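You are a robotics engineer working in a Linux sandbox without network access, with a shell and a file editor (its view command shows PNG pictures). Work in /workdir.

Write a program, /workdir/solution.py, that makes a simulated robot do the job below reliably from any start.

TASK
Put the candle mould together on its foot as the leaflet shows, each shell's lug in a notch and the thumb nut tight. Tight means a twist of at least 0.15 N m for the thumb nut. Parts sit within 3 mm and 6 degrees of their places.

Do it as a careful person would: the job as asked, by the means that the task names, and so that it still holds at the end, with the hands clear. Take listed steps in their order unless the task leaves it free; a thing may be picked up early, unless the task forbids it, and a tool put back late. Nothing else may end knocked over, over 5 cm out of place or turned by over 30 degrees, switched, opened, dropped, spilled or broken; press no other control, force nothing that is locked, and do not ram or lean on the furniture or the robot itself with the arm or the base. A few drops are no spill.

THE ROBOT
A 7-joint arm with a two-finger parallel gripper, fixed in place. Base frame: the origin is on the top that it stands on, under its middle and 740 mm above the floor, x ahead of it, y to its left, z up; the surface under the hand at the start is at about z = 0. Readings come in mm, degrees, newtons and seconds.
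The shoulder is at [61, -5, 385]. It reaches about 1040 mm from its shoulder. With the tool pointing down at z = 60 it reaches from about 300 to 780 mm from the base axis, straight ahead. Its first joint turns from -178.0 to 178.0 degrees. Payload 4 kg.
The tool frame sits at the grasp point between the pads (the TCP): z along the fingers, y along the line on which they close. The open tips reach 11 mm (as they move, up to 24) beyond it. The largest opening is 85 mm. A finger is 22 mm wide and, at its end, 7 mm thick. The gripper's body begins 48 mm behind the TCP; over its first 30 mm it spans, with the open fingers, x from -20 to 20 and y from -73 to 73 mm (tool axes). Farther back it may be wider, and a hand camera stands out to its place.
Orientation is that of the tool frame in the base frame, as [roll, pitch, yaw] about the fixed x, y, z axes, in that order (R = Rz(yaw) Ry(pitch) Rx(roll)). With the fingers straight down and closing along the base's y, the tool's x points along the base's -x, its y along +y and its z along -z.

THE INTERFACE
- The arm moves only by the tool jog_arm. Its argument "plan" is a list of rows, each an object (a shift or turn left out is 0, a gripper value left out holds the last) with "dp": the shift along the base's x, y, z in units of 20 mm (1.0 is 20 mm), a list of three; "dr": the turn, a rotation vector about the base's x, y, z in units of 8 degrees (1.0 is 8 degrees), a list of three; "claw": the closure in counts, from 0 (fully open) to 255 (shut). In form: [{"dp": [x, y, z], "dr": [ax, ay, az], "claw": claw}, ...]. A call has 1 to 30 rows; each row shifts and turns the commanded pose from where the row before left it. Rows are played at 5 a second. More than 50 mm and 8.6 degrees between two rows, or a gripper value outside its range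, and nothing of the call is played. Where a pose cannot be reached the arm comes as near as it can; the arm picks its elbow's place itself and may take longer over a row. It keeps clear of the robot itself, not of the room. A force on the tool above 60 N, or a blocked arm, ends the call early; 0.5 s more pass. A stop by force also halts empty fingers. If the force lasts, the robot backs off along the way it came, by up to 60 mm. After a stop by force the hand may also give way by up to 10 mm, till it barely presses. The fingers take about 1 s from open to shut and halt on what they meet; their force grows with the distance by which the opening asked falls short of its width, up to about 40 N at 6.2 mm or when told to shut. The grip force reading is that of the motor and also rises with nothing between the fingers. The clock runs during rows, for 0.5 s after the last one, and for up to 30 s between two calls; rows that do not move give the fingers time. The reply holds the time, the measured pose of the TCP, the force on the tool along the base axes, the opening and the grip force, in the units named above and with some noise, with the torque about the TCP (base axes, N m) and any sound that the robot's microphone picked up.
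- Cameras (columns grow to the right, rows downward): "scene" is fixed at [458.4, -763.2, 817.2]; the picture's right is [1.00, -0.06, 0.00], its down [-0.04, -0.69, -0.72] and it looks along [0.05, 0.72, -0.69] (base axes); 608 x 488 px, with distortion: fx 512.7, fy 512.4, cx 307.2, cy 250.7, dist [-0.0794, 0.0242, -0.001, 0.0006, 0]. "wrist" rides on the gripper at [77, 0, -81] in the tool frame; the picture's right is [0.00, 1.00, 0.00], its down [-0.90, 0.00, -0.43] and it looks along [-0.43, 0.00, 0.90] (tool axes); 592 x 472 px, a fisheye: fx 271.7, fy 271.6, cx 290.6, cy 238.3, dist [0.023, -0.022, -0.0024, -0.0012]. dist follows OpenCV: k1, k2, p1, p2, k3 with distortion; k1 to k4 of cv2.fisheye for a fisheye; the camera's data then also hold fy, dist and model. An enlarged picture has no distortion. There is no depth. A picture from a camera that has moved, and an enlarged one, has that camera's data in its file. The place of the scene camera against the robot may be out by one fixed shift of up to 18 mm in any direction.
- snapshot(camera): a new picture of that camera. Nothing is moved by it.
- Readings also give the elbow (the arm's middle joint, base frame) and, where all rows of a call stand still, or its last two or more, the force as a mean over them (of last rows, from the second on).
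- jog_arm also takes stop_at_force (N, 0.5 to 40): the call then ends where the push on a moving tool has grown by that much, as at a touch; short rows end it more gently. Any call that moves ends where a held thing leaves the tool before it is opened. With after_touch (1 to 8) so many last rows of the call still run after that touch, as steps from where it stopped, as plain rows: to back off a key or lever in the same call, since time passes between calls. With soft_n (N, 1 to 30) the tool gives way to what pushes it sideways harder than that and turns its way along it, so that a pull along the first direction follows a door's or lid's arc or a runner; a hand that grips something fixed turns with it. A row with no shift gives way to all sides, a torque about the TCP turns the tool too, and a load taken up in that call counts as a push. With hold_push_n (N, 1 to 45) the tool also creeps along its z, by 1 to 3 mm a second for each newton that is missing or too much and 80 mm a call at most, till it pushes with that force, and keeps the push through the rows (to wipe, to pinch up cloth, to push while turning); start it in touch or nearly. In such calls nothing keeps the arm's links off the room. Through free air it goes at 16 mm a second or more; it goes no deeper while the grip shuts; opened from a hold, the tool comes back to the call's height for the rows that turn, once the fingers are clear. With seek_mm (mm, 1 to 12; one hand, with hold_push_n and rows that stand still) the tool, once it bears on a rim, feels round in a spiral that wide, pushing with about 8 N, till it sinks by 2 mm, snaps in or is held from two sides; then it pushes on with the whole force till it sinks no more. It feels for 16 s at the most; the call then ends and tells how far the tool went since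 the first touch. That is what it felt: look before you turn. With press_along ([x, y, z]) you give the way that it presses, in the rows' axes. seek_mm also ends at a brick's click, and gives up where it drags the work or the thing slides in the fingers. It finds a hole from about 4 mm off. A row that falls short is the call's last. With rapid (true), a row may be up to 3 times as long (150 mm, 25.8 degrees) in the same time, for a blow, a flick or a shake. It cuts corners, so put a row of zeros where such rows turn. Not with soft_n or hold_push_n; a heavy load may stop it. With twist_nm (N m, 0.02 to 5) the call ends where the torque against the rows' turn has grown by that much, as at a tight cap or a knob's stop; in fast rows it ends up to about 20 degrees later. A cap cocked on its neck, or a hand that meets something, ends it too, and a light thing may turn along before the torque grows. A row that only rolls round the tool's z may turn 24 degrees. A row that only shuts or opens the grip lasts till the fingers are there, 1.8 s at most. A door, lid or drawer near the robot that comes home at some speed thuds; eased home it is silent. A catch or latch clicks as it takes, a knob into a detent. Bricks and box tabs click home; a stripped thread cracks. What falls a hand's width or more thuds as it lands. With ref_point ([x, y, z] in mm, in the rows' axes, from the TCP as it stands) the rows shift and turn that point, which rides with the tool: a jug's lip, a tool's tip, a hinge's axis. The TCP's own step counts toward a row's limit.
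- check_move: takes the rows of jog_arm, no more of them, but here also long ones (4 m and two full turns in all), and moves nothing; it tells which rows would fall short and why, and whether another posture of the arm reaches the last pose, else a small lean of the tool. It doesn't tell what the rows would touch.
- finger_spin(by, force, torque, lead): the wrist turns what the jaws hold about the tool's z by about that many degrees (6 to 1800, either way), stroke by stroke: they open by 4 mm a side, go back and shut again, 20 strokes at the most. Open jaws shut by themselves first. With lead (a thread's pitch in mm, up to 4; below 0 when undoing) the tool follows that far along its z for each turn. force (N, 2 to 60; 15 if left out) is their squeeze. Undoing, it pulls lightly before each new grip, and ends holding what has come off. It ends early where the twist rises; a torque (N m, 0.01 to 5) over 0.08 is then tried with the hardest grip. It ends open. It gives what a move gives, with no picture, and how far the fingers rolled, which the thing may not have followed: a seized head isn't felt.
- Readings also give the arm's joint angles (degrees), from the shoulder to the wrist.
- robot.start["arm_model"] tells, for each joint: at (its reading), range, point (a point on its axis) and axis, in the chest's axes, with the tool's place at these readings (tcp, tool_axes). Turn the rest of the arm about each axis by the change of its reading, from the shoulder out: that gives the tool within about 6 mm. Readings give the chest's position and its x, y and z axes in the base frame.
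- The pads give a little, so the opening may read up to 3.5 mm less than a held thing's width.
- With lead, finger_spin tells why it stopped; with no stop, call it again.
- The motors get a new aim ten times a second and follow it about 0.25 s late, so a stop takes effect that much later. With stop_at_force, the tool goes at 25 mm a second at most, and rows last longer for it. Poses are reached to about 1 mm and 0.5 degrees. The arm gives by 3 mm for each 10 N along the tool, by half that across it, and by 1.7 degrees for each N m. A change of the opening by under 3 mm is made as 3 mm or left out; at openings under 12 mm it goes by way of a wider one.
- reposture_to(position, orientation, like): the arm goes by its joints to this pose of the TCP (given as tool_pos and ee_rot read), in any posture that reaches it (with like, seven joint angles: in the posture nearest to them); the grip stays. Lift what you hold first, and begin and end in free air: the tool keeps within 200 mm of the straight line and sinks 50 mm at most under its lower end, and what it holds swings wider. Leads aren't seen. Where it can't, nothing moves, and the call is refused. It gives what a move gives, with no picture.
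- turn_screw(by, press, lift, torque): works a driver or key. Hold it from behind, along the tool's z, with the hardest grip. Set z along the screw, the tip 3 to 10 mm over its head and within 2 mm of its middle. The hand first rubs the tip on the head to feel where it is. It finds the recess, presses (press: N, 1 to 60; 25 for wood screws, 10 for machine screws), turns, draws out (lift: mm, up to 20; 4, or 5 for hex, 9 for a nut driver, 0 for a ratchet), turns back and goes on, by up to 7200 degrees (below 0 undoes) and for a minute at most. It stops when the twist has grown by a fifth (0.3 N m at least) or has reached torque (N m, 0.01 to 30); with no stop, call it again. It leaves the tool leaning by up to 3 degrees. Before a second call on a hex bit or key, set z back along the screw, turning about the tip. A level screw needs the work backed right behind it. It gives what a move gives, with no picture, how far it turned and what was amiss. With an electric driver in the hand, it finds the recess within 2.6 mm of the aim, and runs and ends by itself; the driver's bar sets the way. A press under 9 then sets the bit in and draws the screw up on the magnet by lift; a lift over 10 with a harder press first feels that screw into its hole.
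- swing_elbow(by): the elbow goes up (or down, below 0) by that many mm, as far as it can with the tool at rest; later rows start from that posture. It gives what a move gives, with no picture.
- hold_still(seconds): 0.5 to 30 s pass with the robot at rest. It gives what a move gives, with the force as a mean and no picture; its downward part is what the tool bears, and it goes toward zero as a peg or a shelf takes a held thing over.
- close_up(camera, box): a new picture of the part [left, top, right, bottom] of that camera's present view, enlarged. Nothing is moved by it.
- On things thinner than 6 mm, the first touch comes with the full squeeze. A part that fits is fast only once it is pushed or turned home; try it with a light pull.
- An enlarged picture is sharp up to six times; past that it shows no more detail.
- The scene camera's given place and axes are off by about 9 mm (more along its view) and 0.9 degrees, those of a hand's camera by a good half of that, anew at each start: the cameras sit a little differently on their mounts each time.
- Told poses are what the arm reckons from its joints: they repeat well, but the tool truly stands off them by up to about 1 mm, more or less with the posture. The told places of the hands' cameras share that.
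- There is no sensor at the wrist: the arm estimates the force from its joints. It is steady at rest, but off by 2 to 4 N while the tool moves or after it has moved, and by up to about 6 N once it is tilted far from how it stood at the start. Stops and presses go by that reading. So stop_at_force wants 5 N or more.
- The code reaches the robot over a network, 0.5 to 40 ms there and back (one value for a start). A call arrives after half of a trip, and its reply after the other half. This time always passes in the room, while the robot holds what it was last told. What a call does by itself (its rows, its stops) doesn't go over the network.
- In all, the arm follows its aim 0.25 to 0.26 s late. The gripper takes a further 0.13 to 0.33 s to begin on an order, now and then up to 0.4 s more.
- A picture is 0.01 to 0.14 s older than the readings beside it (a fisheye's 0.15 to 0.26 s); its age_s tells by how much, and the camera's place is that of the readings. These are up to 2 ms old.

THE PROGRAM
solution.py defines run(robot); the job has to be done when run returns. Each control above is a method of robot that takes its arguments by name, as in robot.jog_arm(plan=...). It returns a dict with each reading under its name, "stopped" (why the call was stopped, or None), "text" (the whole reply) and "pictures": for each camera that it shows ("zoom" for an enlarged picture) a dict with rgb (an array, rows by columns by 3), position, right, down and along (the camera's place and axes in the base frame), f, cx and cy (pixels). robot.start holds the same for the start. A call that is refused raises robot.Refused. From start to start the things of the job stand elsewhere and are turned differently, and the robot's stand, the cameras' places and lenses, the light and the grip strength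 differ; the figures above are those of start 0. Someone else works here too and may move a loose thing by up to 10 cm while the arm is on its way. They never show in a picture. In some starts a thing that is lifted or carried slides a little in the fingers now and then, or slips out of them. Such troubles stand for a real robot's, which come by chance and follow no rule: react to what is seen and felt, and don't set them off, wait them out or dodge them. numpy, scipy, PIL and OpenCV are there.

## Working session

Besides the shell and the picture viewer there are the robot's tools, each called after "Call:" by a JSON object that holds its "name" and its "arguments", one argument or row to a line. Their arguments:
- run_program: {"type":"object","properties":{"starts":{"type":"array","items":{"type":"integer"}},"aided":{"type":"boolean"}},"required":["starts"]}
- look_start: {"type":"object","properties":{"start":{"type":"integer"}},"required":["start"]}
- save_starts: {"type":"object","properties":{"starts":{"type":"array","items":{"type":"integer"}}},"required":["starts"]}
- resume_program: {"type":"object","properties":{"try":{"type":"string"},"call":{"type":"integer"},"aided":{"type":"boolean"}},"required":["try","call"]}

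Start 0 reads:
time: 0.0
tool_pos: [580.6, -140.6, 264.5]
ee_rot: [180.0, 0.0, -180.0]
wrist_force: [0.0, 0.0, 0.0]
wrist_torque: [0.0, 0.0, 0.0]
gripper_width: 85.3
grasp_force: 0.0
joint angles: [8.5, 42.9, 43.6, 80.1, -30.2, 68.9, -141.7]
elbow: [347.0, 36.0, 689.9]
chest position: [-0.1, -0.0, 384.8]
chest axes: [[1.0, 0.0002, 0.0], [-0.0002, 1.0, 0.0], [0.0, 0.0, 1.0]]
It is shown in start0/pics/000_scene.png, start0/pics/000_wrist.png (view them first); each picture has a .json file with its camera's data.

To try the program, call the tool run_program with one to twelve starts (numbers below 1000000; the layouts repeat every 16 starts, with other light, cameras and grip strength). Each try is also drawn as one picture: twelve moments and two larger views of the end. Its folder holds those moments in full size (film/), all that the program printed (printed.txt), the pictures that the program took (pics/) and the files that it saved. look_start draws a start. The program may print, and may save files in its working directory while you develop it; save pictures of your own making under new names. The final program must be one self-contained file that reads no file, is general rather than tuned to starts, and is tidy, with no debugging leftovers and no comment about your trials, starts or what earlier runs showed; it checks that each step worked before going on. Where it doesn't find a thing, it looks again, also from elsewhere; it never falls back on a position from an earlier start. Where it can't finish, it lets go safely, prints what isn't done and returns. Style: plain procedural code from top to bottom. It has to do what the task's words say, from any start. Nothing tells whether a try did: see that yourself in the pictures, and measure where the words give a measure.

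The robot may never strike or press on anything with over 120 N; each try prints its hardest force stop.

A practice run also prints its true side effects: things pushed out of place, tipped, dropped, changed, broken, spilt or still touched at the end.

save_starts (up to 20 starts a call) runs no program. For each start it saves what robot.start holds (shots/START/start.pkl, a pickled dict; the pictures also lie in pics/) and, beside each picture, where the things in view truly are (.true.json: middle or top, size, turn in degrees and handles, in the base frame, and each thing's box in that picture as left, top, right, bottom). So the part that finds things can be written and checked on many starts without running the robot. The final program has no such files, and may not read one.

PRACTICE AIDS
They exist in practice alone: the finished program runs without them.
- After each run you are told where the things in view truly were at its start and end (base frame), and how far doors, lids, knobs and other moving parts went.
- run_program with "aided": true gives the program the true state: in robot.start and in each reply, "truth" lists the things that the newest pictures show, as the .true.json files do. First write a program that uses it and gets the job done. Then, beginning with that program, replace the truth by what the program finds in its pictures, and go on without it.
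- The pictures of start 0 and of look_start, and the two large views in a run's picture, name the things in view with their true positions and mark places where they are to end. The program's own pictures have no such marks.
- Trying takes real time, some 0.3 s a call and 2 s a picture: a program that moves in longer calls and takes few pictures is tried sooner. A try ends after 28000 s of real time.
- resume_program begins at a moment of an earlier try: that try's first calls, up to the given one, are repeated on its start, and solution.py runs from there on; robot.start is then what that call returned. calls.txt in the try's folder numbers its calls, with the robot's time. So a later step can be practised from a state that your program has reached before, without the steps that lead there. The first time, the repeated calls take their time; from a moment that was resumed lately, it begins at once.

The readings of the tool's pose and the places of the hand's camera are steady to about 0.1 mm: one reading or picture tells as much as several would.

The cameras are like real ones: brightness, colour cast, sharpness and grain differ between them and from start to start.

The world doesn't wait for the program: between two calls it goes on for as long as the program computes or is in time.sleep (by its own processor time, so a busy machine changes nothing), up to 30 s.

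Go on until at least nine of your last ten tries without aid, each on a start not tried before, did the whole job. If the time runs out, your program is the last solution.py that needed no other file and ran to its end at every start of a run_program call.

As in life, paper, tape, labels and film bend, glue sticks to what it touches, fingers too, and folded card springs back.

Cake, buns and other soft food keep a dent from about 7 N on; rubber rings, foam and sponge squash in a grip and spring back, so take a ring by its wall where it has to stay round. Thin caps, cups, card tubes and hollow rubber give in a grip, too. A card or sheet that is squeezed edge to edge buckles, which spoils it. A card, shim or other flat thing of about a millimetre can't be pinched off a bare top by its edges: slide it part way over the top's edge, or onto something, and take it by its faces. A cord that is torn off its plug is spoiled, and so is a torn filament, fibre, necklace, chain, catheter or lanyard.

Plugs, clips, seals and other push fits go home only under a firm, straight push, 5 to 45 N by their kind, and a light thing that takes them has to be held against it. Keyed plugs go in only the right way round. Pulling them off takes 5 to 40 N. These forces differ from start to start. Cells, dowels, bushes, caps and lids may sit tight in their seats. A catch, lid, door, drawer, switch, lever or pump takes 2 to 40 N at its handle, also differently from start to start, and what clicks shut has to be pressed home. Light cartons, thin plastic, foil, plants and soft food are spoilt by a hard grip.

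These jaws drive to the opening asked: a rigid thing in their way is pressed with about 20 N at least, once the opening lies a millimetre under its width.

```bash
cd /workdir; ls -laR . | head -50; cat start0/pics/*.json
```

```text
.:
total 16
drwxr-xr-x  4 agent agent 4096 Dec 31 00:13 .
drwxr-xr-x 22 root  root  4096 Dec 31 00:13 ..
drwxr-xr-x  2 agent agent 4096 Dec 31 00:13 pics
drwxr-xr-x  3 agent agent 4096 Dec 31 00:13 start0

./pics:
total 8
drwxr-xr-x 2 agent agent 4096 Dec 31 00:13 .
drwxr-xr-x 4 agent agent 4096 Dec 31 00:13 ..

./start0:
total 12
drwxr-xr-x 3 agent agent 4096 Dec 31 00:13 .
drwxr-xr-x 4 agent agent 4096 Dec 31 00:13 ..
drwxr-xr-x 2 agent agent 4096 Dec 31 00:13 pics

./start0/pics:
total 876
drwxr-xr-x 2 agent agent   4096 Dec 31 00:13 .
drwxr-xr-x 3 agent agent   4096 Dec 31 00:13 ..
-rw-r--r-- 1 agent agent    273 Jan  1  1970 000_scene.json
-rw-r--r-- 1 agent agent 443255 Jan  1  1970 000_scene.png
-rw-r--r-- 1 agent agent    269 Jan  1  1970 000_wrist.json
-rw-r--r-- 1 agent agent 430129 Jan  1  1970 000_wrist.png
{"position": [458.4, -763.2, 817.2], "right": [0.9979, -0.0649, 0.0], "down": [-0.0448, -0.6884, -0.7239], "along": [0.047, 0.7224, -0.6899], "f": 512.7, "cx": 307.2, "cy": 250.7, "fy": 512.4, "dist": [-0.0794, 0.0242, -0.001, 0.0006, 0], "model": "radial", "age_s": 0.034}{"position": [504.4, -140.0, 346.4], "right": [-0.0014, 1.0, 0.0014], "down": [0.9024, 0.0008, 0.4308], "along": [0.4308, 0.0019, -0.9025], "f": 271.7, "cx": 290.6, "cy": 238.3, "fy": 271.6, "dist": [0.023, -0.022, -0.0024, -0.0012], "model": "fisheye", "age_s": 0.208}
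```

View /workdir/start0/pics/000_scene.png

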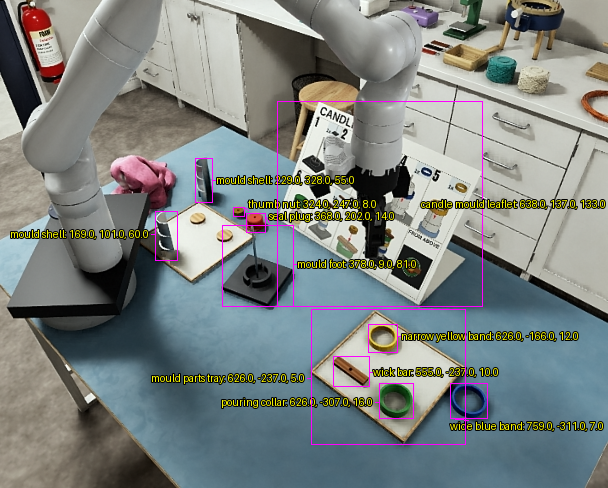

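View /workdir/start0/pics/000_wrist.png

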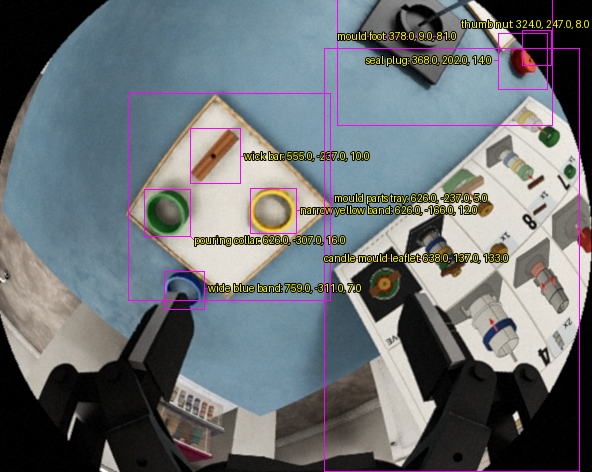

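Call:
{"name": "save_starts", "arguments": {
  "starts": [0,1,2,3,4,5,6,7,8,9,10,11,12,13,14,15]
}}

```text
shots/0: start.pkl, pics/000_scene.true.json, pics/000_wrist.true.json
shots/1: start.pkl, pics/000_scene.true.json, pics/000_wrist.true.json
shots/2: start.pkl, pics/000_scene.true.json, pics/000_wrist.true.json
shots/3: start.pkl, pics/000_scene.true.json, pics/000_wrist.true.json
shots/4: start.pkl, pics/000_scene.true.json, pics/000_wrist.true.json
shots/5: start.pkl, pics/000_scene.true.json, pics/000_wrist.true.json
shots/6: start.pkl, pics/000_scene.true.json, pics/000_wrist.true.json
shots/7: start.pkl, pics/000_scene.true.json, pics/000_wrist.true.json
shots/8: start.pkl, pics/000_scene.true.json, pics/000_wrist.true.json
shots/9: start.pkl, pics/000_scene.true.json, pics/000_wrist.true.json
shots/10: start.pkl, pics/000_scene.true.json, pics/000_wrist.true.json
shots/11: start.pkl, pics/000_scene.true.json, pics/000_wrist.true.json
shots/12: start.pkl, pics/000_scene.true.json, pics/000_wrist.true.json
shots/13: start.pkl, pics/000_scene.true.json, pics/000_wrist.true.json
shots/14: start.pkl, pics/000_scene.true.json, pics/000_wrist.true.json
shots/15: start.pkl, pics/000_scene.true.json, pics/000_wrist.true.json
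```

```bash
cd /workdir; ls -R shots | head -30; cat shots/0/pics/*.true.json; nproc; free -g; python3 -c "import cv2,scipy,numpy;print(cv2.__version__,scipy.__version__,numpy.__version__)"; pip list 2>/dev/null
```

```text
shots:
0
1
10
11
12
13
14
15
2
3
4
5
6
7
8
9

shots/0:
pics
start.pkl

shots/0/pics:
000_scene.json
000_scene.png
000_scene.true.json
000_wrist.json
000_wrist.png
000_wrist.true.json

{"time_s": 0.0, "things": [{"name": "mould foot", "centre": [378.0, 9.0, 81.0], "size": [115.0, 115.0, 162.0], "yaw": 61.0, "tilt": 0, "foot_top_z": [0.0, 162.0], "box": [222, 225, 293, 306]}, {"name": "seal plug", "centre": [368.0, 202.0, 14.0], "size": [46.0, 46.0, 27.0], "yaw": -144.0, "tilt": 0, "foot_top_z": [0.0, 27.0], "box": [246, 213, 265, 232]}, {"name": "mould shell", "centre": [229.0, 328.0, 55.0], "size": [30.0, 59.0, 110.0], "yaw": 169.0, "tilt": 0, "foot_top_z": [0.0, 110.0], "box": [195, 158, 212, 202]}, {"name": "mould shell", "centre": [169.0, 101.0, 60.0], "size": [30.0, 59.0, 110.0], "yaw": -162.0, "tilt": 0, "foot_top_z": [5.0, 115.0], "box": [155, 211, 177, 260]}, {"name": "wide blue band", "centre": [759.0, -311.0, 7.0], "size": [60.0, 60.0, 14.0], "yaw": -65.0, "tilt": 0, "foot_top_z": [0.0, 14.0], "box": [450, 383, 487, 418]}, {"name": "narrow yellow band", "centre": [626.0, -166.0, 12.0], "size": [56.0, 56.0, 14.0], "yaw": -45.0, "tilt": 0, "foot_top_z": [5.0, 19.0], "box": [368, 324, 397, 352]}, {"name": "pouring collar", "centre": [626.0, -307.0, 16.0], "size": [59.0, 59.0, 21.0], "yaw": -45.0, "tilt": 0, "foot_top_z": [5.0, 26.0], "box": [379, 383, 413, 418]}, {"name": "wick bar", "centre": [555.0, -237.0, 10.0], "size": [72.0, 18.0, 9.0], "yaw": -45.0, "tilt": 0, "foot_top_z": [5.0, 14.0], "box": [333, 356, 369, 386]}, {"name": "thumb nut",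 "centre": [324.0, 247.0, 8.0], "size": [27.0, 27.0, 15.0], "yaw": 138.0, "tilt": 0, "foot_top_z": [0.0, 15.0], "box": [233, 207, 244, 216]}, {"name": "mould parts tray", "centre": [626.0, -237.0, 5.0], "size": [210.0, 200.0, 9.0], "yaw": -45.0, "tilt": 0, "foot_top_z": [0.0, 9.0], "box": [311, 309, 465, 444]}, {"name": "candle mould leaflet", "centre": [638.0, 137.0, 133.0], "size": [420.0, 193.0, 265.0], "yaw": -46.0, "tilt": 0, "foot_top_z": [0.0, 265.0], "box": [277, 101, 482, 306]}]}{"time_s": 0.0, "things": [{"name": "mould foot", "centre": [378.0, 9.0, 81.0], "size": [115.0, 115.0, 162.0], "yaw": 61.0, "tilt": 0, "foot_top_z": [0.0, 162.0], "box": [337, -57, 552, 125]}, {"name": "seal plug", "centre": [368.0, 202.0, 14.0], "size": [46.0, 46.0, 27.0], "yaw": -144.0, "tilt": 0, "foot_top_z": [0.0, 27.0], "box": [498, 33, 547, 89]}, {"name": "mould shell", "centre": [229.0, 328.0, 55.0], "size": [30.0, 59.0, 110.0], "yaw": 169.0, "tilt": 0, "foot_top_z": [0.0, 110.0]}, {"name": "mould shell", "centre": [169.0, 101.0, 60.0], "size": [30.0, 59.0, 110.0], "yaw": -162.0, "tilt": 0, "foot_top_z": [5.0, 115.0]}, {"name": "wide blue band", "centre": [759.0, -311.0, 7.0], "size": [60.0, 60.0, 14.0], "yaw": -65.0, "tilt": 0, "foot_top_z": [0.0, 14.0], "box": [164, 271, 204, 309]}, {"name": "narrow yellow band", "centre": [626.0, -166.0, 12.0], "size": [56.0, 56.0, 14.0], "yaw": -45.0, "tilt": 0, "foot_top_z": [5.0, 19.0], "box": [250, 188, 296, 233]}, {"name": "pouring collar", "centre": [626.0, -307.0, 16.0], "size": [59.0, 59.0, 21.0], "yaw": -45.0, "tilt": 0, "foot_top_z": [5.0, 26.0], "box": [144, 189, 190, 236]}, {"name": "wick bar", "centre": [555.0, -237.0, 10.0], "size": [72.0, 18.0, 9.0], "yaw": -45.0, "tilt": 0, "foot_top_z": [5.0, 14.0], "box": [190, 128, 240, 183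]}, {"name": "thumb nut", "centre": [324.0, 247.0, 8.0], "size": [27.0, 27.0, 15.0], "yaw": 138.0, "tilt": 0, "foot_top_z": [0.0, 15.0], "box": [522, 30, 551, 65]}, {"name": "mould parts tray", "centre": [626.0, -237.0, 5.0], "size": [210.0, 200.0, 9.0], "yaw": -45.0, "tilt": 0, "foot_top_z": [0.0, 9.0], "box": [128, 93, 330, 300]}, {"name": "candle mould leaflet", "centre": [638.0, 137.0, 133.0], "size": [420.0, 193.0, 265.0], "yaw": -46.0, "tilt": 0, "foot_top_z": [0.0, 265.0], "box": [324, 48, 579, 471]}]}2
               total        used        free      shared  buff/cache   available
Mem:               3           0           3           0           0           3
Swap:              0           0           0
4.12.0 1.16.1 2.3.5
```

```bash
cd /workdir; cat > lst.py <<'E'
import json,pickle,numpy as np
from PIL import Image
for s in range(16):
    d=pickle.load(open(f'shots/{s}/start.pkl','rb'))
    print('START',s,d['tool_pos'],d['ee_rot'],d.get('joint angles'),d.get('chest position'))
    t=json.load(open(f'shots/{s}/pics/000_scene.true.json'))
    for th in t['things']: print('   ',th['name'],th['centre'],th['size'],th['yaw'],th['tilt'],th['foot_top_z'], 'r=%.0f'%np.hypot(*th['centre'][:2]))
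d=pickle.load(open(f'shots/0/start.pkl','rb'))
for k,v in d.items():
    if k!='pictures': print(k,':',v)
    else:
        for c,p in v.items(): print(c,{a:(b if a!='rgb' else b.shape) for a,b in p.items()})
for g in range(4):
    im=Image.new('RGB',(608*2,488*2))
    for i in range(4):
        im.paste(Image.open(f'shots/{g*4+i}/pics/000_scene.png'),((i%2)*608,(i//2)*488))
    im.save(f'pics/sc{g}.png')
E
python3 lst.py
```

```text
START 0 [580.6, -140.6, 264.5] [180.0, 0.0, -180.0] [8.5, 42.9, 43.6, 80.1, -30.2, 68.9, -141.7] [-0.1, -0.0, 384.8]
    mould foot [378.0, 9.0, 81.0] [115.0, 115.0, 162.0] 61.0 0 [0.0, 162.0] r=378
    seal plug [368.0, 202.0, 14.0] [46.0, 46.0, 27.0] -144.0 0 [0.0, 27.0] r=420
    mould shell [229.0, 328.0, 55.0] [30.0, 59.0, 110.0] 169.0 0 [0.0, 110.0] r=400
    mould shell [169.0, 101.0, 60.0] [30.0, 59.0, 110.0] -162.0 0 [5.0, 115.0] r=197
    wide blue band [759.0, -311.0, 7.0] [60.0, 60.0, 14.0] -65.0 0 [0.0, 14.0] r=820
    narrow yellow band [626.0, -166.0, 12.0] [56.0, 56.0, 14.0] -45.0 0 [5.0, 19.0] r=648
    pouring collar [626.0, -307.0, 16.0] [59.0, 59.0, 21.0] -45.0 0 [5.0, 26.0] r=697
    wick bar [555.0, -237.0, 10.0] [72.0, 18.0, 9.0] -45.0 0 [5.0, 14.0] r=603
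    thumb nut [324.0, 247.0, 8.0] [27.0, 27.0, 15.0] 138.0 0 [0.0, 15.0] r=407
    mould parts tray [626.0, -237.0, 5.0] [210.0, 200.0, 9.0] -45.0 0 [0.0, 9.0] r=669
    candle mould leaflet [638.0, 137.0, 133.0] [420.0, 193.0, 265.0] -46.0 0 [0.0, 265.0] r=653
START 1 [543.3, 1.6, 329.6] [180.0, 0.0, 180.0] [42.0, 48.7, 83.7, 86.9, -48.3, 87.4, -138.5] [-0.1, 0.1, 384.8]
    mould foot [350.0, -71.0, 81.0] [115.0, 115.0, 162.0] 124.0 0 [0.0, 162.0] r=357
    seal plug [478.0, 171.0, 19.0] [46.0, 46.0, 27.0] -79.0 0 [5.0, 32.0] r=508
    mould shell [407.0, 105.0, 60.0] [30.0, 59.0, 110.0] 28.0 0 [5.0, 115.0] r=420
    mould shell [703.0, 175.0, 55.0] [30.0, 59.0, 110.0] 35.0 0 [0.0, 110.0] r=724
    wide blue band [152.0, -308.0, 12.0] [60.0, 60.0, 14.0] -135.0 0 [5.0, 19.0] r=343
    narrow yellow band [223.0, -237.0, 12.0] [56.0, 56.0, 14.0] -135.0 0 [5.0, 19.0] r=325
    pouring collar [81.0, -237.0, 16.0] [59.0, 59.0, 21.0] -135.0 0 [5.0, 26.0] r=250
    wick bar [69.0, -363.0, 5.0] [72.0, 18.0, 9.0] -161.0 0 [0.0, 9.0] r=369
    thumb nut [623.0, 61.0, 8.0] [27.0, 27.0, 15.0] 178.0 0 [0.0, 15.0] r=626
    candle mould leaflet [551.0, -224.0, 133.0] [420.0, 193.0, 265.0] -134.0 0 [0.0, 265.0] r=595
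    shell tray [489.0, 134.0, 7.0] [210.0, 200.0, 13.0] -129.0 0 [0.0, 13.0] r=507
START 2 [534.5, 95.1, 352.3] [-179.9, 0.0, -179.8] [-21.8, 38.9, -60.6, 80.9, 33.8, 79.6, 141.0] [-0.0, -0.2, 384.9]
    mould foot [327.0, 29.0, 81.0] [115.0, 115.0, 162.0] 133.0 0 [0.0, 162.0] r=328
    seal plug [585.0, 232.0, 19.0] [46.0, 46.0, 27.0] -95.0 0 [5.0, 32.0] r=629
    mould shell [457.0, 52.0, 55.0] [30.0, 59.0, 110.0] -41.0 0 [0.0, 110.0] r=460
    mould shell [697.0, 210.0, 55.0] [30.0, 59.0, 110.0] 59.0 0 [0.0, 110.0] r=728
    wide blue band [57.0, -351.0, 7.0] [60.0, 60.0, 14.0] -42.0 0 [0.0, 14.0] r=356
    narrow yellow band [318.0, -216.0, 7.0] [56.0, 56.0, 14.0] 101.0 0 [0.0, 14.0] r=384
    pouring collar [163.0, -322.0, 16.0] [59.0, 59.0, 21.0] -91.0 0 [5.0, 26.0] r=361
    wick bar [-2.0, -292.0, 5.0] [72.0, 18.0, 9.0] 24.0 0 [0.0, 9.0] r=292
    thumb nut [578.0, 317.0, 8.0] [27.0, 27.0, 15.0] 120.0 0 [0.0, 15.0] r=659
    shell tray [548.0, 159.0, 7.0] [210.0, 200.0, 13.0] -135.0 0 [0.0, 13.0] r=571
    candle mould leaflet [615.0, -163.0, 133.0] [420.0, 193.0, 265.0] -134.0 0 [0.0, 265.0] r=636
START 3 [371.2, 280.3, 295.9] [180.0, 0.1, -180.0] [35.1, 22.0, -9.3, 101.1, 4.1, 57.1, 134.1] [-0.0, -0.1, 384.8]
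    mould foot [322.0, 211.0, 81.0] [115.0, 115.0, 162.0] 153.0 0 [0.0, 162.0] r=385
    seal plug [230.0, 407.0, 19.0] [46.0, 46.0, 27.0] 167.0 0 [5.0, 32.0] r=467
    mould shell [143.0, 323.0, 55.0] [30.0, 59.0, 110.0] -35.0 0 [0.0, 110.0] r=353
    mould shell [403.0, 469.0, 55.0] [30.0, 59.0, 110.0] 128.0 0 [0.0, 110.0] r=618
    wide blue band [322.0, -159.0, 12.0] [60.0, 60.0, 14.0] -92.0 0 [5.0, 19.0] r=359
    narrow yellow band [326.0, -59.0, 12.0] [56.0, 56.0, 14.0] -92.0 0 [5.0, 19.0] r=331
    pouring collar [226.0, -247.0, 11.0] [59.0, 59.0, 21.0] -164.0 0 [0.0, 21.0] r=335
    wick bar [226.0, -55.0, 10.0] [72.0, 18.0, 9.0] -92.0 0 [5.0, 14.0] r=233
    thumb nut [345.0, 550.0, 9.0] [27.0, 27.0, 15.0] -100.0 15 [-2.0, 20.0] r=649
    candle mould leaflet [536.0, 136.0, 133.0] [420.0, 193.0, 265.0] -90.0 0 [0.0, 265.0] r=553
    shell tray [289.0, 433.0, 7.0] [210.0, 200.0, 13.0] -88.0 0 [0.0, 13.0] r=521
START 4 [460.2, 288.2, 343.9] [179.9, -0.1, 180.0] [24.3, 29.3, -18.1, 80.8, 9.1, 71.4, 136.8] [0.1, -0.1, 384.8]
    mould foot [413.0, 5.0, 81.0] [115.0, 115.0, 162.0] -53.0 0 [0.0, 162.0] r=413
    seal plug [521.0, 215.0, 19.0] [46.0, 46.0, 27.0] 175.0 0 [5.0, 32.0] r=564
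    mould shell [623.0, 225.0, 60.0] [30.0, 59.0, 110.0] -39.0 0 [5.0, 115.0] r=662
    mould shell [580.0, 280.0, 60.0] [30.0, 59.0, 110.0] 110.0 0 [5.0, 115.0] r=644
    wide blue band [162.0, -258.0, 12.0] [60.0, 60.0, 14.0] -147.0 0 [5.0, 19.0] r=305
    narrow yellow band [159.0, -416.0, 7.0] [56.0, 56.0, 14.0] 1.0 0 [0.0, 14.0] r=445
    pouring collar [27.0, -311.0, 11.0] [59.0, 59.0, 21.0] 178.0 0 [0.0, 21.0] r=312
    wick bar [86.0, -357.0, 5.0] [72.0, 18.0, 9.0] 44.0 0 [0.0, 9.0] r=367
    thumb nut [646.0, 75.0, 8.0] [27.0, 27.0, 15.0] -148.0 0 [0.0, 15.0] r=650
    shell tray [564.0, 190.0, 7.0] [210.0, 200.0, 13.0] -132.0 0 [0.0, 13.0] r=595Traceback (most recent call last):
  File "/workdir/lst.py", line 7, in <module>
    for th in t['things']: print('   ',th['name'],th['centre'],th['size'],th['yaw'],th['tilt'],th['foot_top_z'], 'r=%.0f'%np.hypot(*th['centre'][:2]))
                                                               ~~^^^^^^^^
KeyError: 'size'
```

View /workdir/pics/sc0.png

```text
The path /workdir/pics/sc0.png does not exist. Please provide a valid path.
```

```bash
cd /workdir; sed -i "s/for th in t\['things'\]: print.*/for th in t['things']: print('   ',th['name'],th.get('centre'),th.get('yaw'),th.get('tilt'), 'r=%.0f'%np.hypot(*th['centre'][:2]) if 'size' in th else th)/" lst.py; python3 lst.py | tail -n +60
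```

```text
    pink daisy t-shirt [749.0, 331.0, 32.0] None None {'name': 'pink daisy t-shirt', 'centre': [749.0, 331.0, 32.0], 'corners': [[641.0, 295.0, 4.0], [865.0, 281.0, 8.0], [850.0, 369.0, 2.0], [628.0, 351.0, 4.0]], 'top_z': 111.0, 'own_corners': [[696.0, 271.0, 1.0], [741.0, 328.0, 1.0], [853.0, 296.0, 1.0], [656.0, 346.0, 1.0]], 'lies_open': 0.21, 'neck': [824.0, 374.0, 5.0], 'box': [110, 356, 217, 423]}
START 5 [341.0, -423.1, 327.4] [180.0, 0.0, -180.0] [-53.6, 30.4, 4.9, 80.2, -2.7, 69.5, -121.2] [0.0, -0.1, 384.8]
    mould foot [288.0, -84.0, 81.0] -142.0 0 r=300
    seal plug [442.0, 194.0, 19.0] -135.0 0 r=483
    mould shell [566.0, 193.0, 55.0] 61.0 0 r=598
    mould shell [466.0, 127.0, 60.0] 116.0 0 r=483
    wide blue band [41.0, -345.0, 12.0] -130.0 0 r=347
    narrow yellow band [235.0, -255.0, 7.0] 140.0 0 r=347
    pouring collar [11.0, -439.0, 11.0] -11.0 0 r=439
    wick bar [29.0, -204.0, 10.0] -130.0 0 r=206
    thumb nut [321.0, 47.0, 8.0] -175.0 0 r=324
    candle mould leaflet [412.0, -293.0, 133.0] -137.0 0 r=506
START 6 [369.1, -398.8, 255.2] [179.9, 0.0, 180.0] [-50.5, 34.4, 3.1, 87.6, -2.1, 58.0, -125.9] [-0.0, -0.0, 384.8]
    mould foot [328.0, -95.0, 81.0] -117.0 0 r=341
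    seal plug [378.0, 76.0, 14.0] 122.0 0 r=386
    mould shell [688.0, 139.0, 55.0] 23.0 0 r=702
    mould shell [583.0, 13.0, 55.0] -171.0 0 r=583
    wide blue band [8.0, -365.0, 7.0] -46.0 0 r=365
    narrow yellow band [187.0, -281.0, 12.0] -135.0 0 r=338
    pouring collar [45.0, -280.0, 16.0] -135.0 0 r=284
    wick bar [116.0, -210.0, 10.0] -135.0 0 r=240
    thumb nut [549.0, 262.0, 8.0] -177.0 0 r=608
    candle mould leaflet [493.0, -265.0, 133.0] -132.0 0 r=560
    mould parts tray [116.0, -281.0, 5.0] -135.0 0 r=304
START 7 [381.1, 274.8, 280.1] [180.0, 0.0, 179.9] [33.4, 23.8, -9.7, 101.7, 4.8, 54.8, 134.9] [-0.1, -0.2, 384.8]
    mould foot [280.0, 188.0, 81.0] 35.0 0 r=337
    seal plug [359.0, 411.0, 14.0] -17.0 0 r=546
    mould shell [254.0, 402.0, 60.0] 74.0 0 r=476
    mould shell [90.0, 270.0, 55.0] 177.0 0 r=285
    wide blue band [254.0, -297.0, 7.0] -88.0 0 r=391
    narrow yellow band [355.0, -58.0, 7.0] -77.0 0 r=360
    pouring collar [175.0, -210.0, 16.0] -90.0 0 r=273
    wick bar [175.0, -110.0, 10.0] -90.0 0 r=207
    thumb nut [161.0, 487.0, 13.0] -135.0 0 r=513
    candle mould leaflet [495.0, 120.0, 133.0] -90.0 0 r=509
    shell tray [225.0, 400.0, 7.0] -90.0 0 r=459
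START 8 [491.6, 186.4, 347.5] [180.0, 0.0, -180.0] [-2.7, 30.6, -41.7, 84.8, 20.8, 72.5, 138.7] [-0.0, -0.1, 384.8]
    mould foot [548.0, 199.0, 81.0] 97.0 0 r=583
    seal plug [684.0, 283.0, 19.0] -31.0 0 r=740
    mould shell [626.0, 330.0, 60.0] 12.0 0 r=708
    mould shell [797.0, 224.0, 55.0] -57.0 0 r=828
    wide blue band [329.0, -131.0, 12.0] -135.0 0 r=354
    narrow yellow band [400.0, -60.0, 12.0] -135.0 0 r=404
    pouring collar [259.0, -201.0, 11.0] 180.0 0 r=328
    wick bar [329.0, 11.0, 10.0] -135.0 0 r=329
    thumb nut [737.0, 328.0, 13.0] -39.0 0 r=807
    candle mould leaflet [683.0, -61.0, 133.0] -131.0 0 r=686
    shell tray [725.0, 336.0, 7.0] -135.0 0 r=799
START 9 [357.5, -409.5, 286.6] [-180.0, 0.0, -179.9] [-51.9, 32.5, 3.5, 84.8, -2.1, 62.8, -124.0] [-0.2, -0.1, 384.7]
    mould foot [366.0, -87.0, 81.0] -117.0 0 r=376
    seal plug [635.0, 65.0, 14.0] -177.0 0 r=638
    mould shell [506.0, 185.0, 60.0] -112.0 0 r=539
    mould shell [320.0, 114.0, 55.0] 57.0 0 r=340
    wide blue band [259.0, -223.0, 7.0] 33.0 0 r=342
    narrow yellow band [134.0, -351.0, 12.0] 126.0 0 r=376
    pouring collar [46.0, -272.0, 16.0] -135.0 0 r=276
    wick bar [36.0, -393.0, 5.0] -88.0 0 r=395
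    thumb nut [635.0, 201.0, 8.0] -61.0 0 r=666
    candle mould leaflet [508.0, -237.0, 133.0] -141.0 0 r=561
    mould parts tray [117.0, -272.0, 5.0] -135.0 0 r=296
START 10 [387.8, -380.8, 298.6] [-180.0, 0.0, 180.0] [-47.2, 31.3, 3.6, 84.4, -2.1, 64.4, -128.8] [-0.1, -0.1, 384.8]
    mould foot [324.0, -77.0, 81.0] -167.0 0 r=333
    seal plug [580.0, 132.0, 19.0] -69.0 0 r=595
    mould shell [554.0, -17.0, 55.0] -40.0 0 r=554
    mould shell [502.0, 28.0, 55.0] -20.0 0 r=503
    wide blue band [21.0, -388.0, 7.0] 143.0 0 r=389
    narrow yellow band [187.0, -272.0, 12.0] -135.0 0 r=330
    pouring collar [105.0, -449.0, 11.0] 20.0 0 r=461
    wick bar [-25.0, -337.0, 5.0] 46.0 0 r=338
    thumb nut [512.0, 182.0, 13.0] -2.0 0 r=543
    candle mould leaflet [442.0, -304.0, 133.0] -126.0 0 r=536
    mould parts tray [117.0, -272.0, 5.0] -135.0 0 r=296
START 11 [452.3, -252.4, 310.5] [-180.0, 0.1, 180.0] [-17.3, 26.9, 23.4, 91.4, -11.6, 63.9, -136.5] [-0.0, -0.1, 384.8]
    mould foot [312.0, -44.0, 81.0] -31.0 0 r=315
    seal plug [385.0, 133.0, 14.0] -168.0 0 r=407
    mould shell [534.0, 318.0, 60.0] 7.0 0 r=622
    mould shell [714.0, 86.0, 13.0] 118.0 95 r=719
    wide blue band [117.0, -272.0, 12.0] -135.0 0 r=296
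    narrow yellow band [187.0, -202.0, 12.0] -135.0 0 r=275
    pouring collar [10.0, -307.0, 11.0] -24.0 0 r=307
    wick bar [117.0, -131.0, 10.0] -135.0 0 r=176
    thumb nut [495.0, 184.0, 13.0] 152.0 0 r=528
    candle mould leaflet [499.0, -215.0, 133.0] -133.0 0 r=543
START 12 [527.6, -129.4, 271.4] [180.0, 0.0, -180.0] [11.1, 35.7, 43.1, 91.6, -26.5, 63.4, -141.3] [-0.0, -0.0, 384.8]
    mould foot [388.0, -42.0, 81.0] 48.0 0 r=390
    seal plug [621.0, 69.0, 14.0] -71.0 0 r=625
    mould shell [394.0, 115.0, 55.0] 17.0 0 r=410
    mould shell [558.0, -14.0, 55.0] 79.0 0 r=558
    wide blue band [255.0, -322.0, 7.0] -100.0 0 r=411
    narrow yellow band [223.0, -237.0, 12.0] -135.0 0 r=325
    pouring collar [19.0, -315.0, 11.0] 45.0 0 r=316
    wick bar [152.0, -166.0, 10.0] -135.0 0 r=225
    thumb nut [449.0, 75.0, 8.0] -32.0 0 r=455
    candle mould leaflet [556.0, -235.0, 133.0] -135.0 0 r=604
    shell tray [532.0, 215.0, 7.0] -128.0 0 r=574
START 13 [531.2, 49.5, 247.4] [-180.0, 0.0, 179.8] [-28.0, 46.1, -59.4, 93.3, 42.7, 66.0, 137.8] [0.0, -0.0, 384.9]
    mould foot [365.0, -89.0, 81.0] 162.0 0 r=376
    seal plug [519.0, 192.0, 19.0] -146.0 0 r=553
    mould shell [497.0, -42.0, 55.0] 93.0 0 r=499
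    mould shell [613.0, 65.0, 55.0] 136.0 0 r=616
    wide blue band [54.0, -416.0, 7.0] 39.0 0 r=419
    narrow yellow band [296.0, -257.0, 7.0] -38.0 0 r=392
    pouring collar [117.0, -343.0, 16.0] -63.0 0 r=362
    wick bar [117.0, -202.0, 10.0] -135.0 0 r=233
    thumb nut [428.0, 10.0, 8.0] 172.0 0 r=428
    shell tray [515.0, 135.0, 7.0] -125.0 0 r=532
    candle mould leaflet [509.0, -271.0, 133.0] -134.0 0 r=577
    pink daisy t-shirt [713.0, 295.0, 32.0] None None {'name': 'pink daisy t-shirt', 'centre': [713.0, 295.0, 32.0], 'corners': [[606.0, 260.0, 4.0], [830.0, 245.0, 8.0], [814.0, 334.0, 2.0], [593.0, 315.0, 4.0]], 'top_z': 111.0, 'own_corners': [[661.0, 236.0, 1.0], [705.0, 293.0, 1.0], [818.0, 260.0, 1.0], [620.0, 311.0, 1.0]], 'lies_open': 0.21, 'neck': [788.0, 339.0, 5.0], 'box': [163, 106, 228, 164]}
START 14 [451.6, 274.1, 351.0] [-180.0, 0.1, -179.9] [22.0, 27.0, -20.0, 83.4, 9.5, 71.1, 137.1] [0.1, 0.1, 384.9]
    mould foot [334.0, -38.0, 81.0] 127.0 0 r=336
    seal plug [482.0, 134.0, 19.0] 98.0 0 r=500
    mould shell [709.0, 201.0, 55.0] 34.0 0 r=737
    mould shell [358.0, 143.0, 55.0] 148.0 0 r=386
    wide blue band [121.0, -321.0, 12.0] 135.0 0 r=343
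    narrow yellow band [336.0, -214.0, 7.0] -87.0 0 r=398
    pouring collar [68.0, -254.0, 16.0] -129.0 0 r=263
    wick bar [225.0, -349.0, 5.0] -168.0 0 r=415
    thumb nut [588.0, 86.0, 13.0] 178.0 0 r=594
    shell tray [549.0, 130.0, 7.0] -142.0 0 r=564
    pink daisy t-shirt [749.0, 331.0, 32.0] None None {'name': 'pink daisy t-shirt', 'centre': [749.0, 331.0, 32.0], 'corners': [[641.0, 295.0, 4.0], [865.0, 281.0, 8.0], [850.0, 369.0, 2.0], [628.0, 351.0, 4.0]], 'top_z': 111.0, 'own_corners': [[696.0, 271.0, 1.0], [741.0, 328.0, 1.0], [853.0, 296.0, 1.0], [656.0, 346.0, 1.0]], 'lies_open': 0.21, 'neck': [824.0, 374.0, 5.0], 'box': [3, 374, 165, 483]}
START 15 [499.8, 235.8, 266.7] [180.0, 0.1, 180.0] [10.8, 36.3, -28.4, 87.2, 18.8, 61.2, 136.4] [0.0, -0.0, 384.8]
    mould foot [441.0, -114.0, 81.0] 34.0 0 r=455
    seal plug [148.0, 174.0, 19.0] -21.0 0 r=228
    mould shell [363.0, 110.0, 55.0] 58.0 0 r=379
    mould shell [256.0, 165.0, 60.0] -88.0 0 r=305
    wide blue band [697.0, -237.0, 12.0] -45.0 0 r=736
    narrow yellow band [740.0, -164.0, 7.0] 139.0 0 r=758
    pouring collar [735.0, -339.0, 11.0] -13.0 0 r=809
    wick bar [555.0, -237.0, 10.0] -45.0 0 r=603
    thumb nut [259.0, 310.0, 8.0] -118.0 0 r=404
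    candle mould leaflet [564.0, 187.0, 133.0] -38.0 0 r=594
    shell tray [230.0, 159.0, 7.0] -45.0 0 r=280
stopped : None
text : time: 0.0
tool_pos: [580.6, -140.6, 264.5]
ee_rot: [180.0, 0.0, -180.0]
wrist_force: [0.0, 0.0, 0.0]
wrist_torque: [0.0, 0.0, 0.0]
gripper_width: 85.3
grasp_force: 0.0
joint angles: [8.5, 42.9, 43.6, 80.1, -30.2, 68.9, -141.7]
elbow: [347.0, 36.0, 689.9]
chest position: [-0.1, -0.0, 384.8]
chest axes: [[1.0, 0.0002, 0.0], [-0.0002, 1.0, 0.0], [0.0, 0.0, 1.0]]
time : 0.0
tool_pos : [580.6, -140.6, 264.5]
ee_rot : [180.0, 0.0, -180.0]
wrist_force : [0.0, 0.0, 0.0]
wrist_torque : [0.0, 0.0, 0.0]
gripper_width : 85.3
grasp_force : 0.0
joint angles : [8.5, 42.9, 43.6, 80.1, -30.2, 68.9, -141.7]
elbow : [347.0, 36.0, 689.9]
chest position : [-0.1, -0.0, 384.8]
chest axes : [[1.0, 0.0002, 0.0], [-0.0002, 1.0, 0.0], [0.0, 0.0, 1.0]]
scene {'position': array([ 458.4, -763.2,  817.2]), 'right': array([ 0.9979, -0.0649,  0.    ]), 'down': array([-0.0448, -0.6884, -0.7239]), 'along': array([ 0.047 ,  0.7224, -0.6899]), 'f': 512.7, 'cx': 307.2, 'cy': 250.7, 'fy': 512.4, 'dist': array([-0.0794,  0.0242, -0.001 ,  0.0006,  0.    ]), 'model': 'radial', 'age_s': 0.034, 'rgb': (488, 608, 3)}
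wrist {'position': array([ 504.4, -140. ,  346.4]), 'right': array([-0.0014,  1.    ,  0.0014]), 'down': array([9.024e-01, 8.000e-04, 4.308e-01]), 'along': array([ 0.4308,  0.0019, -0.9025]), 'f': 271.7, 'cx': 290.6, 'cy': 238.3, 'fy': 271.6, 'dist': array([ 0.023 , -0.022 , -0.0024, -0.0012]), 'model': 'fisheye', 'age_s': 0.208, 'rgb': (472, 592, 3)}
arm_model : {'at': [8.47, 42.88, 43.6, 80.11, -30.21, 68.91, -141.72], 'range': [[-175.0, 175.0], [-126.0, 126.0], [-175.0, 175.0], [2.0, 145.0], [-175.0, 175.0], [-117.0, 117.0], [-175.0, 175.0]], 'point': [[60.0, 0.0, -128.3], [60.8, -5.3, 0.0], [203.3, 9.5, 154.2], [347.4, 35.6, 305.3], [502.7, -79.8, 227.4], [580.4, -140.8, 189.3], [580.6, -140.7, 21.8]], 'axis': [[0.0, 0.0, 1.0], [-0.1473, 0.9891, 0.0], [-0.6731, -0.1003, -0.7327], [0.3931, 0.7907, -0.4693], [-0.7327, 0.5778, 0.3597], [0.6193, 0.7852, 0.0003], [-0.0003, -0.0001, 1.0]], 'slides': [False, False, False, False, False, False, False], 'tcp': [580.6, -140.7, -120.2], 'tool_axes': [[-1.0, -0.0004, -0.0003], [-0.0004, 1.0, 0.0001], [0.0003, 0.0001, -1.0]]}
```

View /workdir/pics/sc0.png

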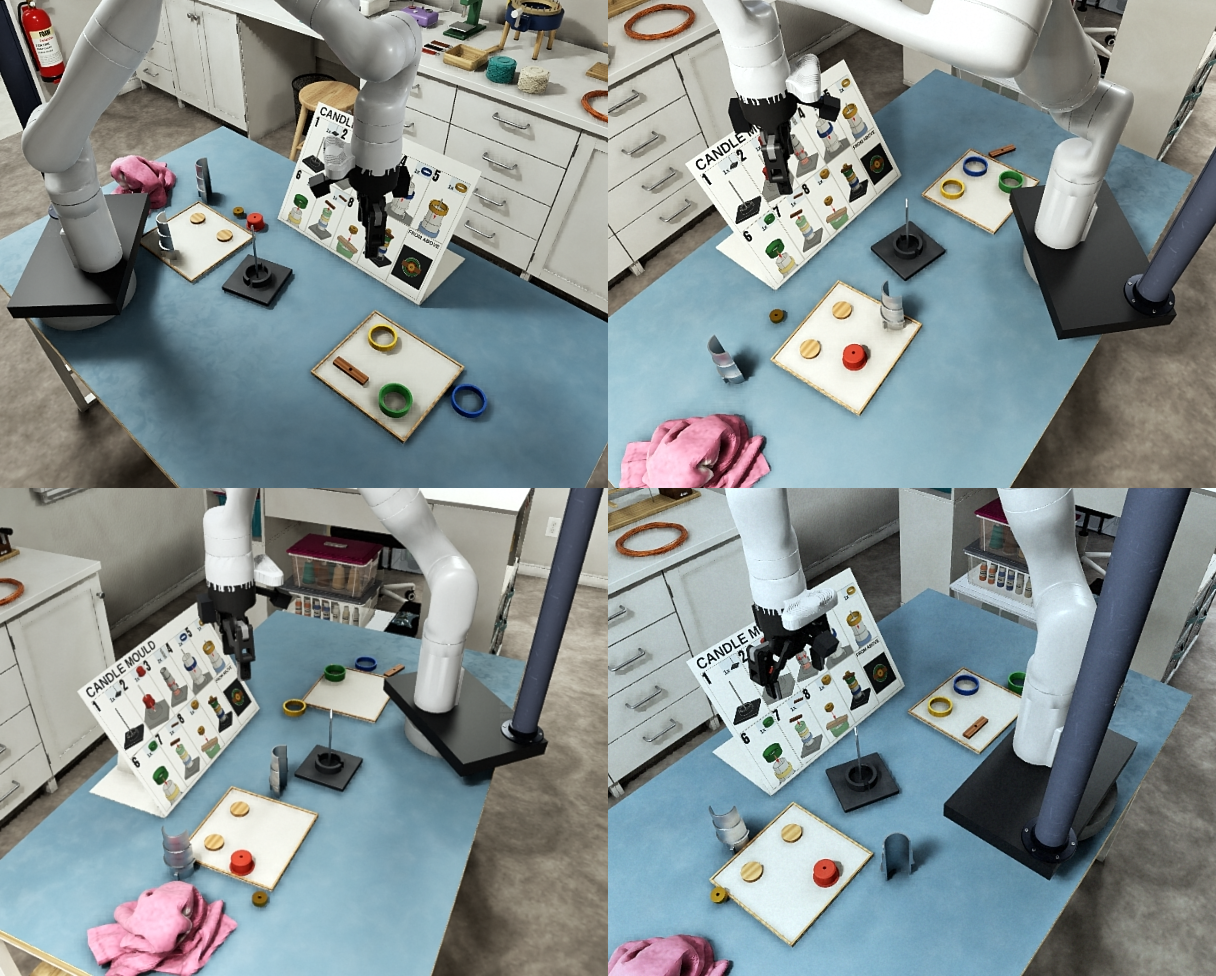

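View /workdir/pics/sc1.png

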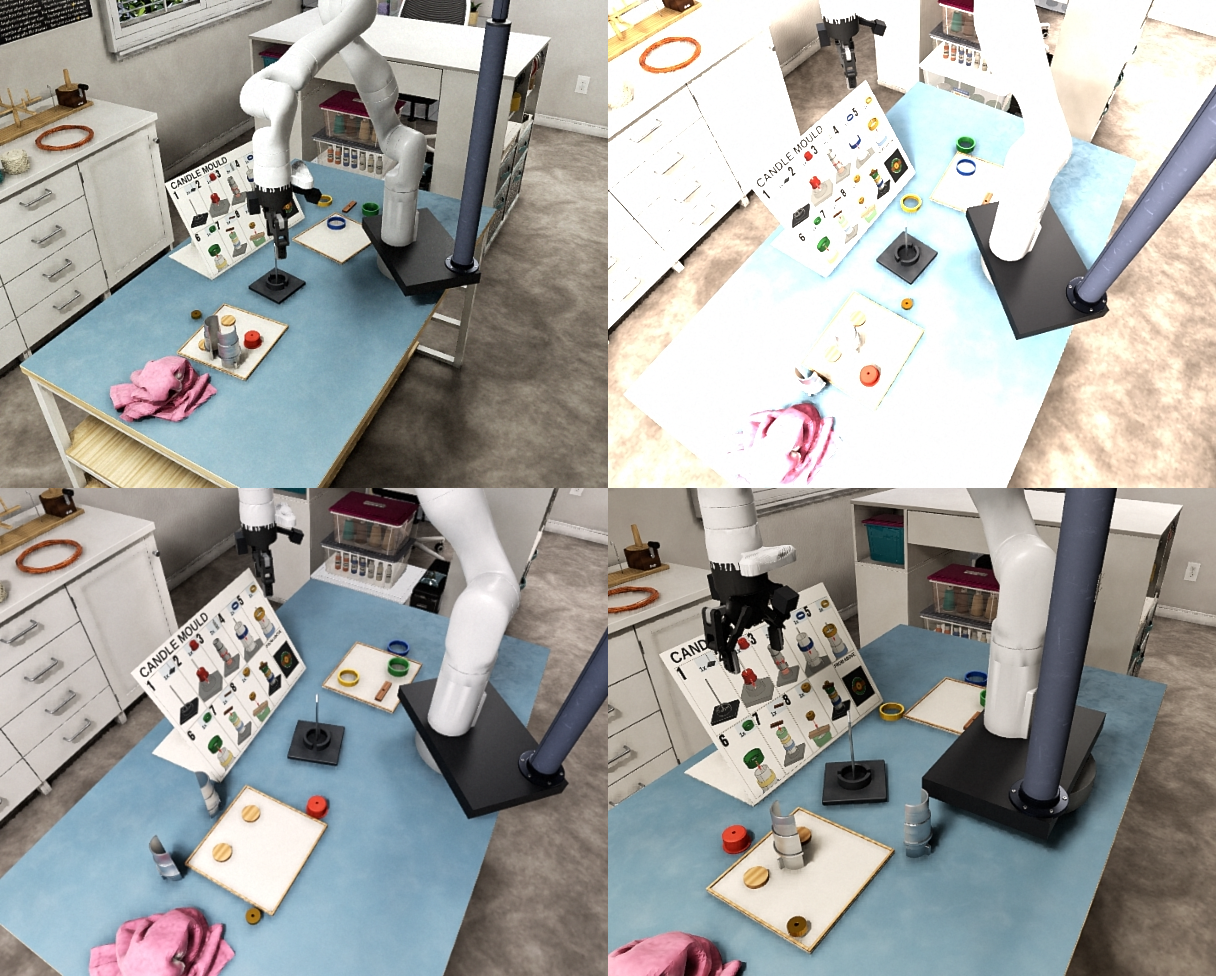

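View /workdir/pics/sc2.png

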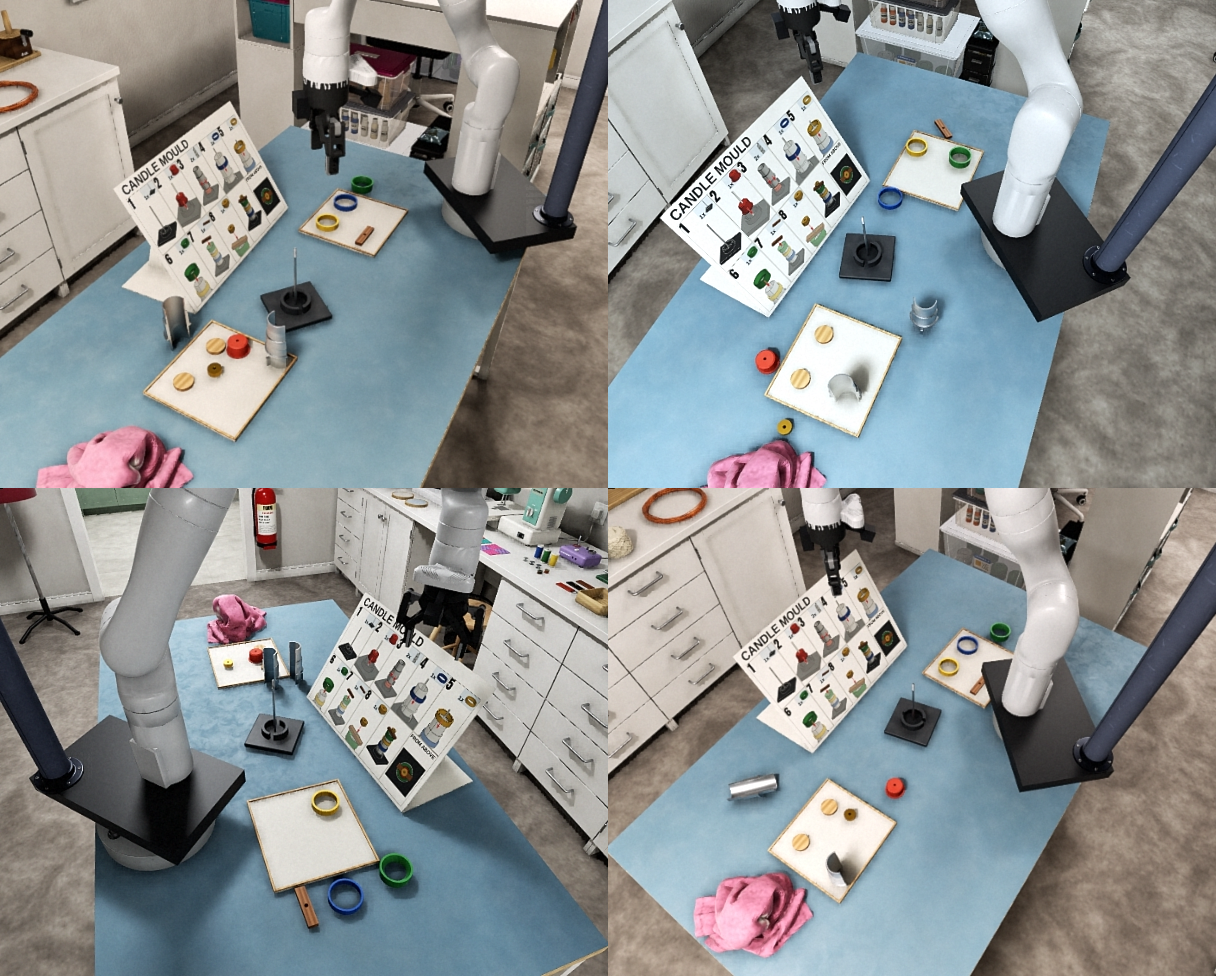

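View /workdir/pics/sc3.png

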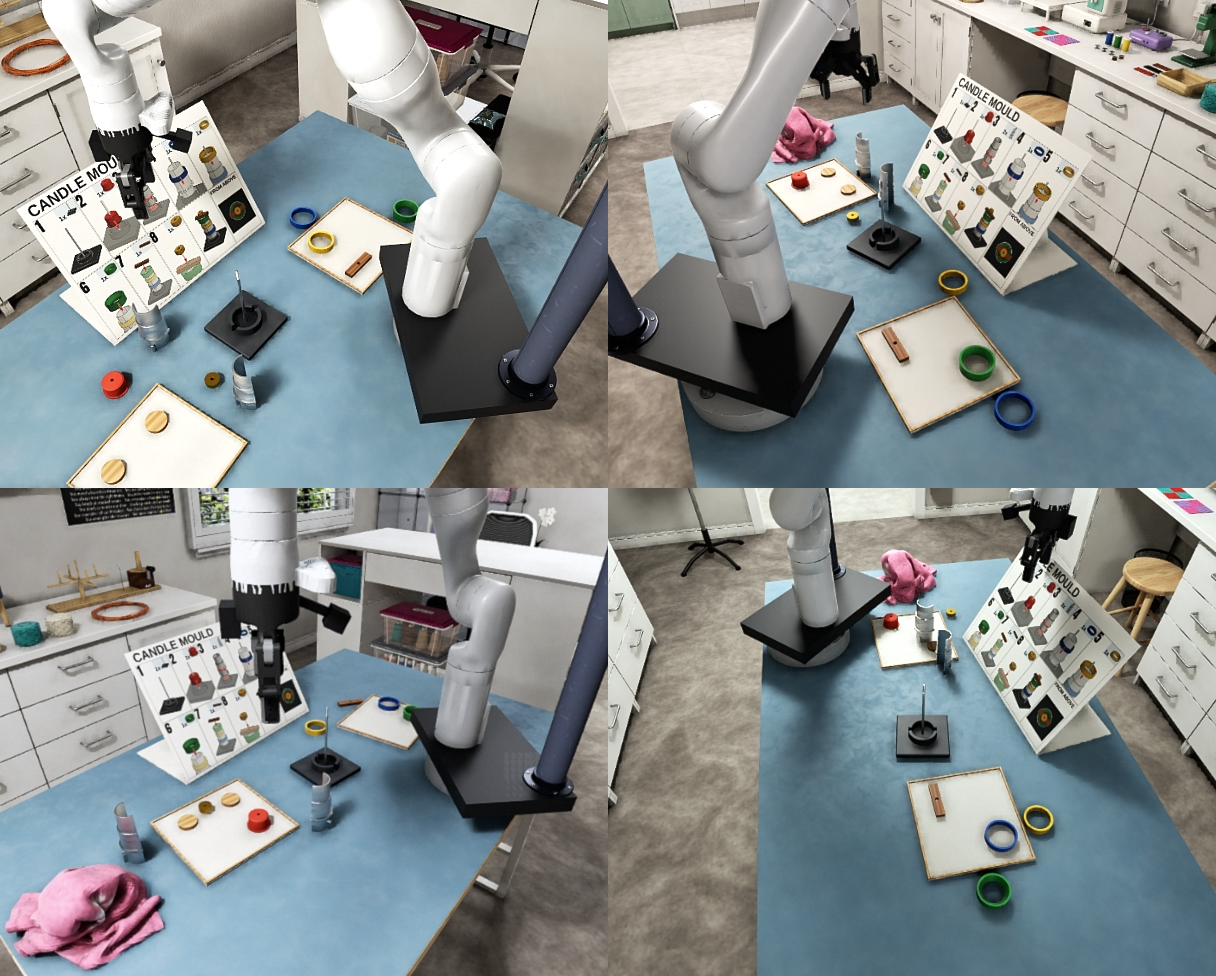

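```bash
cd /workdir; cat > solution.py <<'E'
def run(robot):
    for b in ([50,70,260,320],[60,130,170,240],[130,80,240,190],[110,200,200,300],[160,150,260,250],[220,210,300,290],[285,280,345,340],[200,360,270,420],[130,335,190,385],[150,405,200,445],[280,110,380,220]):
        r=robot.close_up(camera='scene',box=b)
        print(r['text'], {k:(v if k!='rgb' else v.shape) for k,v in r['pictures']['zoom'].items()})
E
```

```text
(no output)
```

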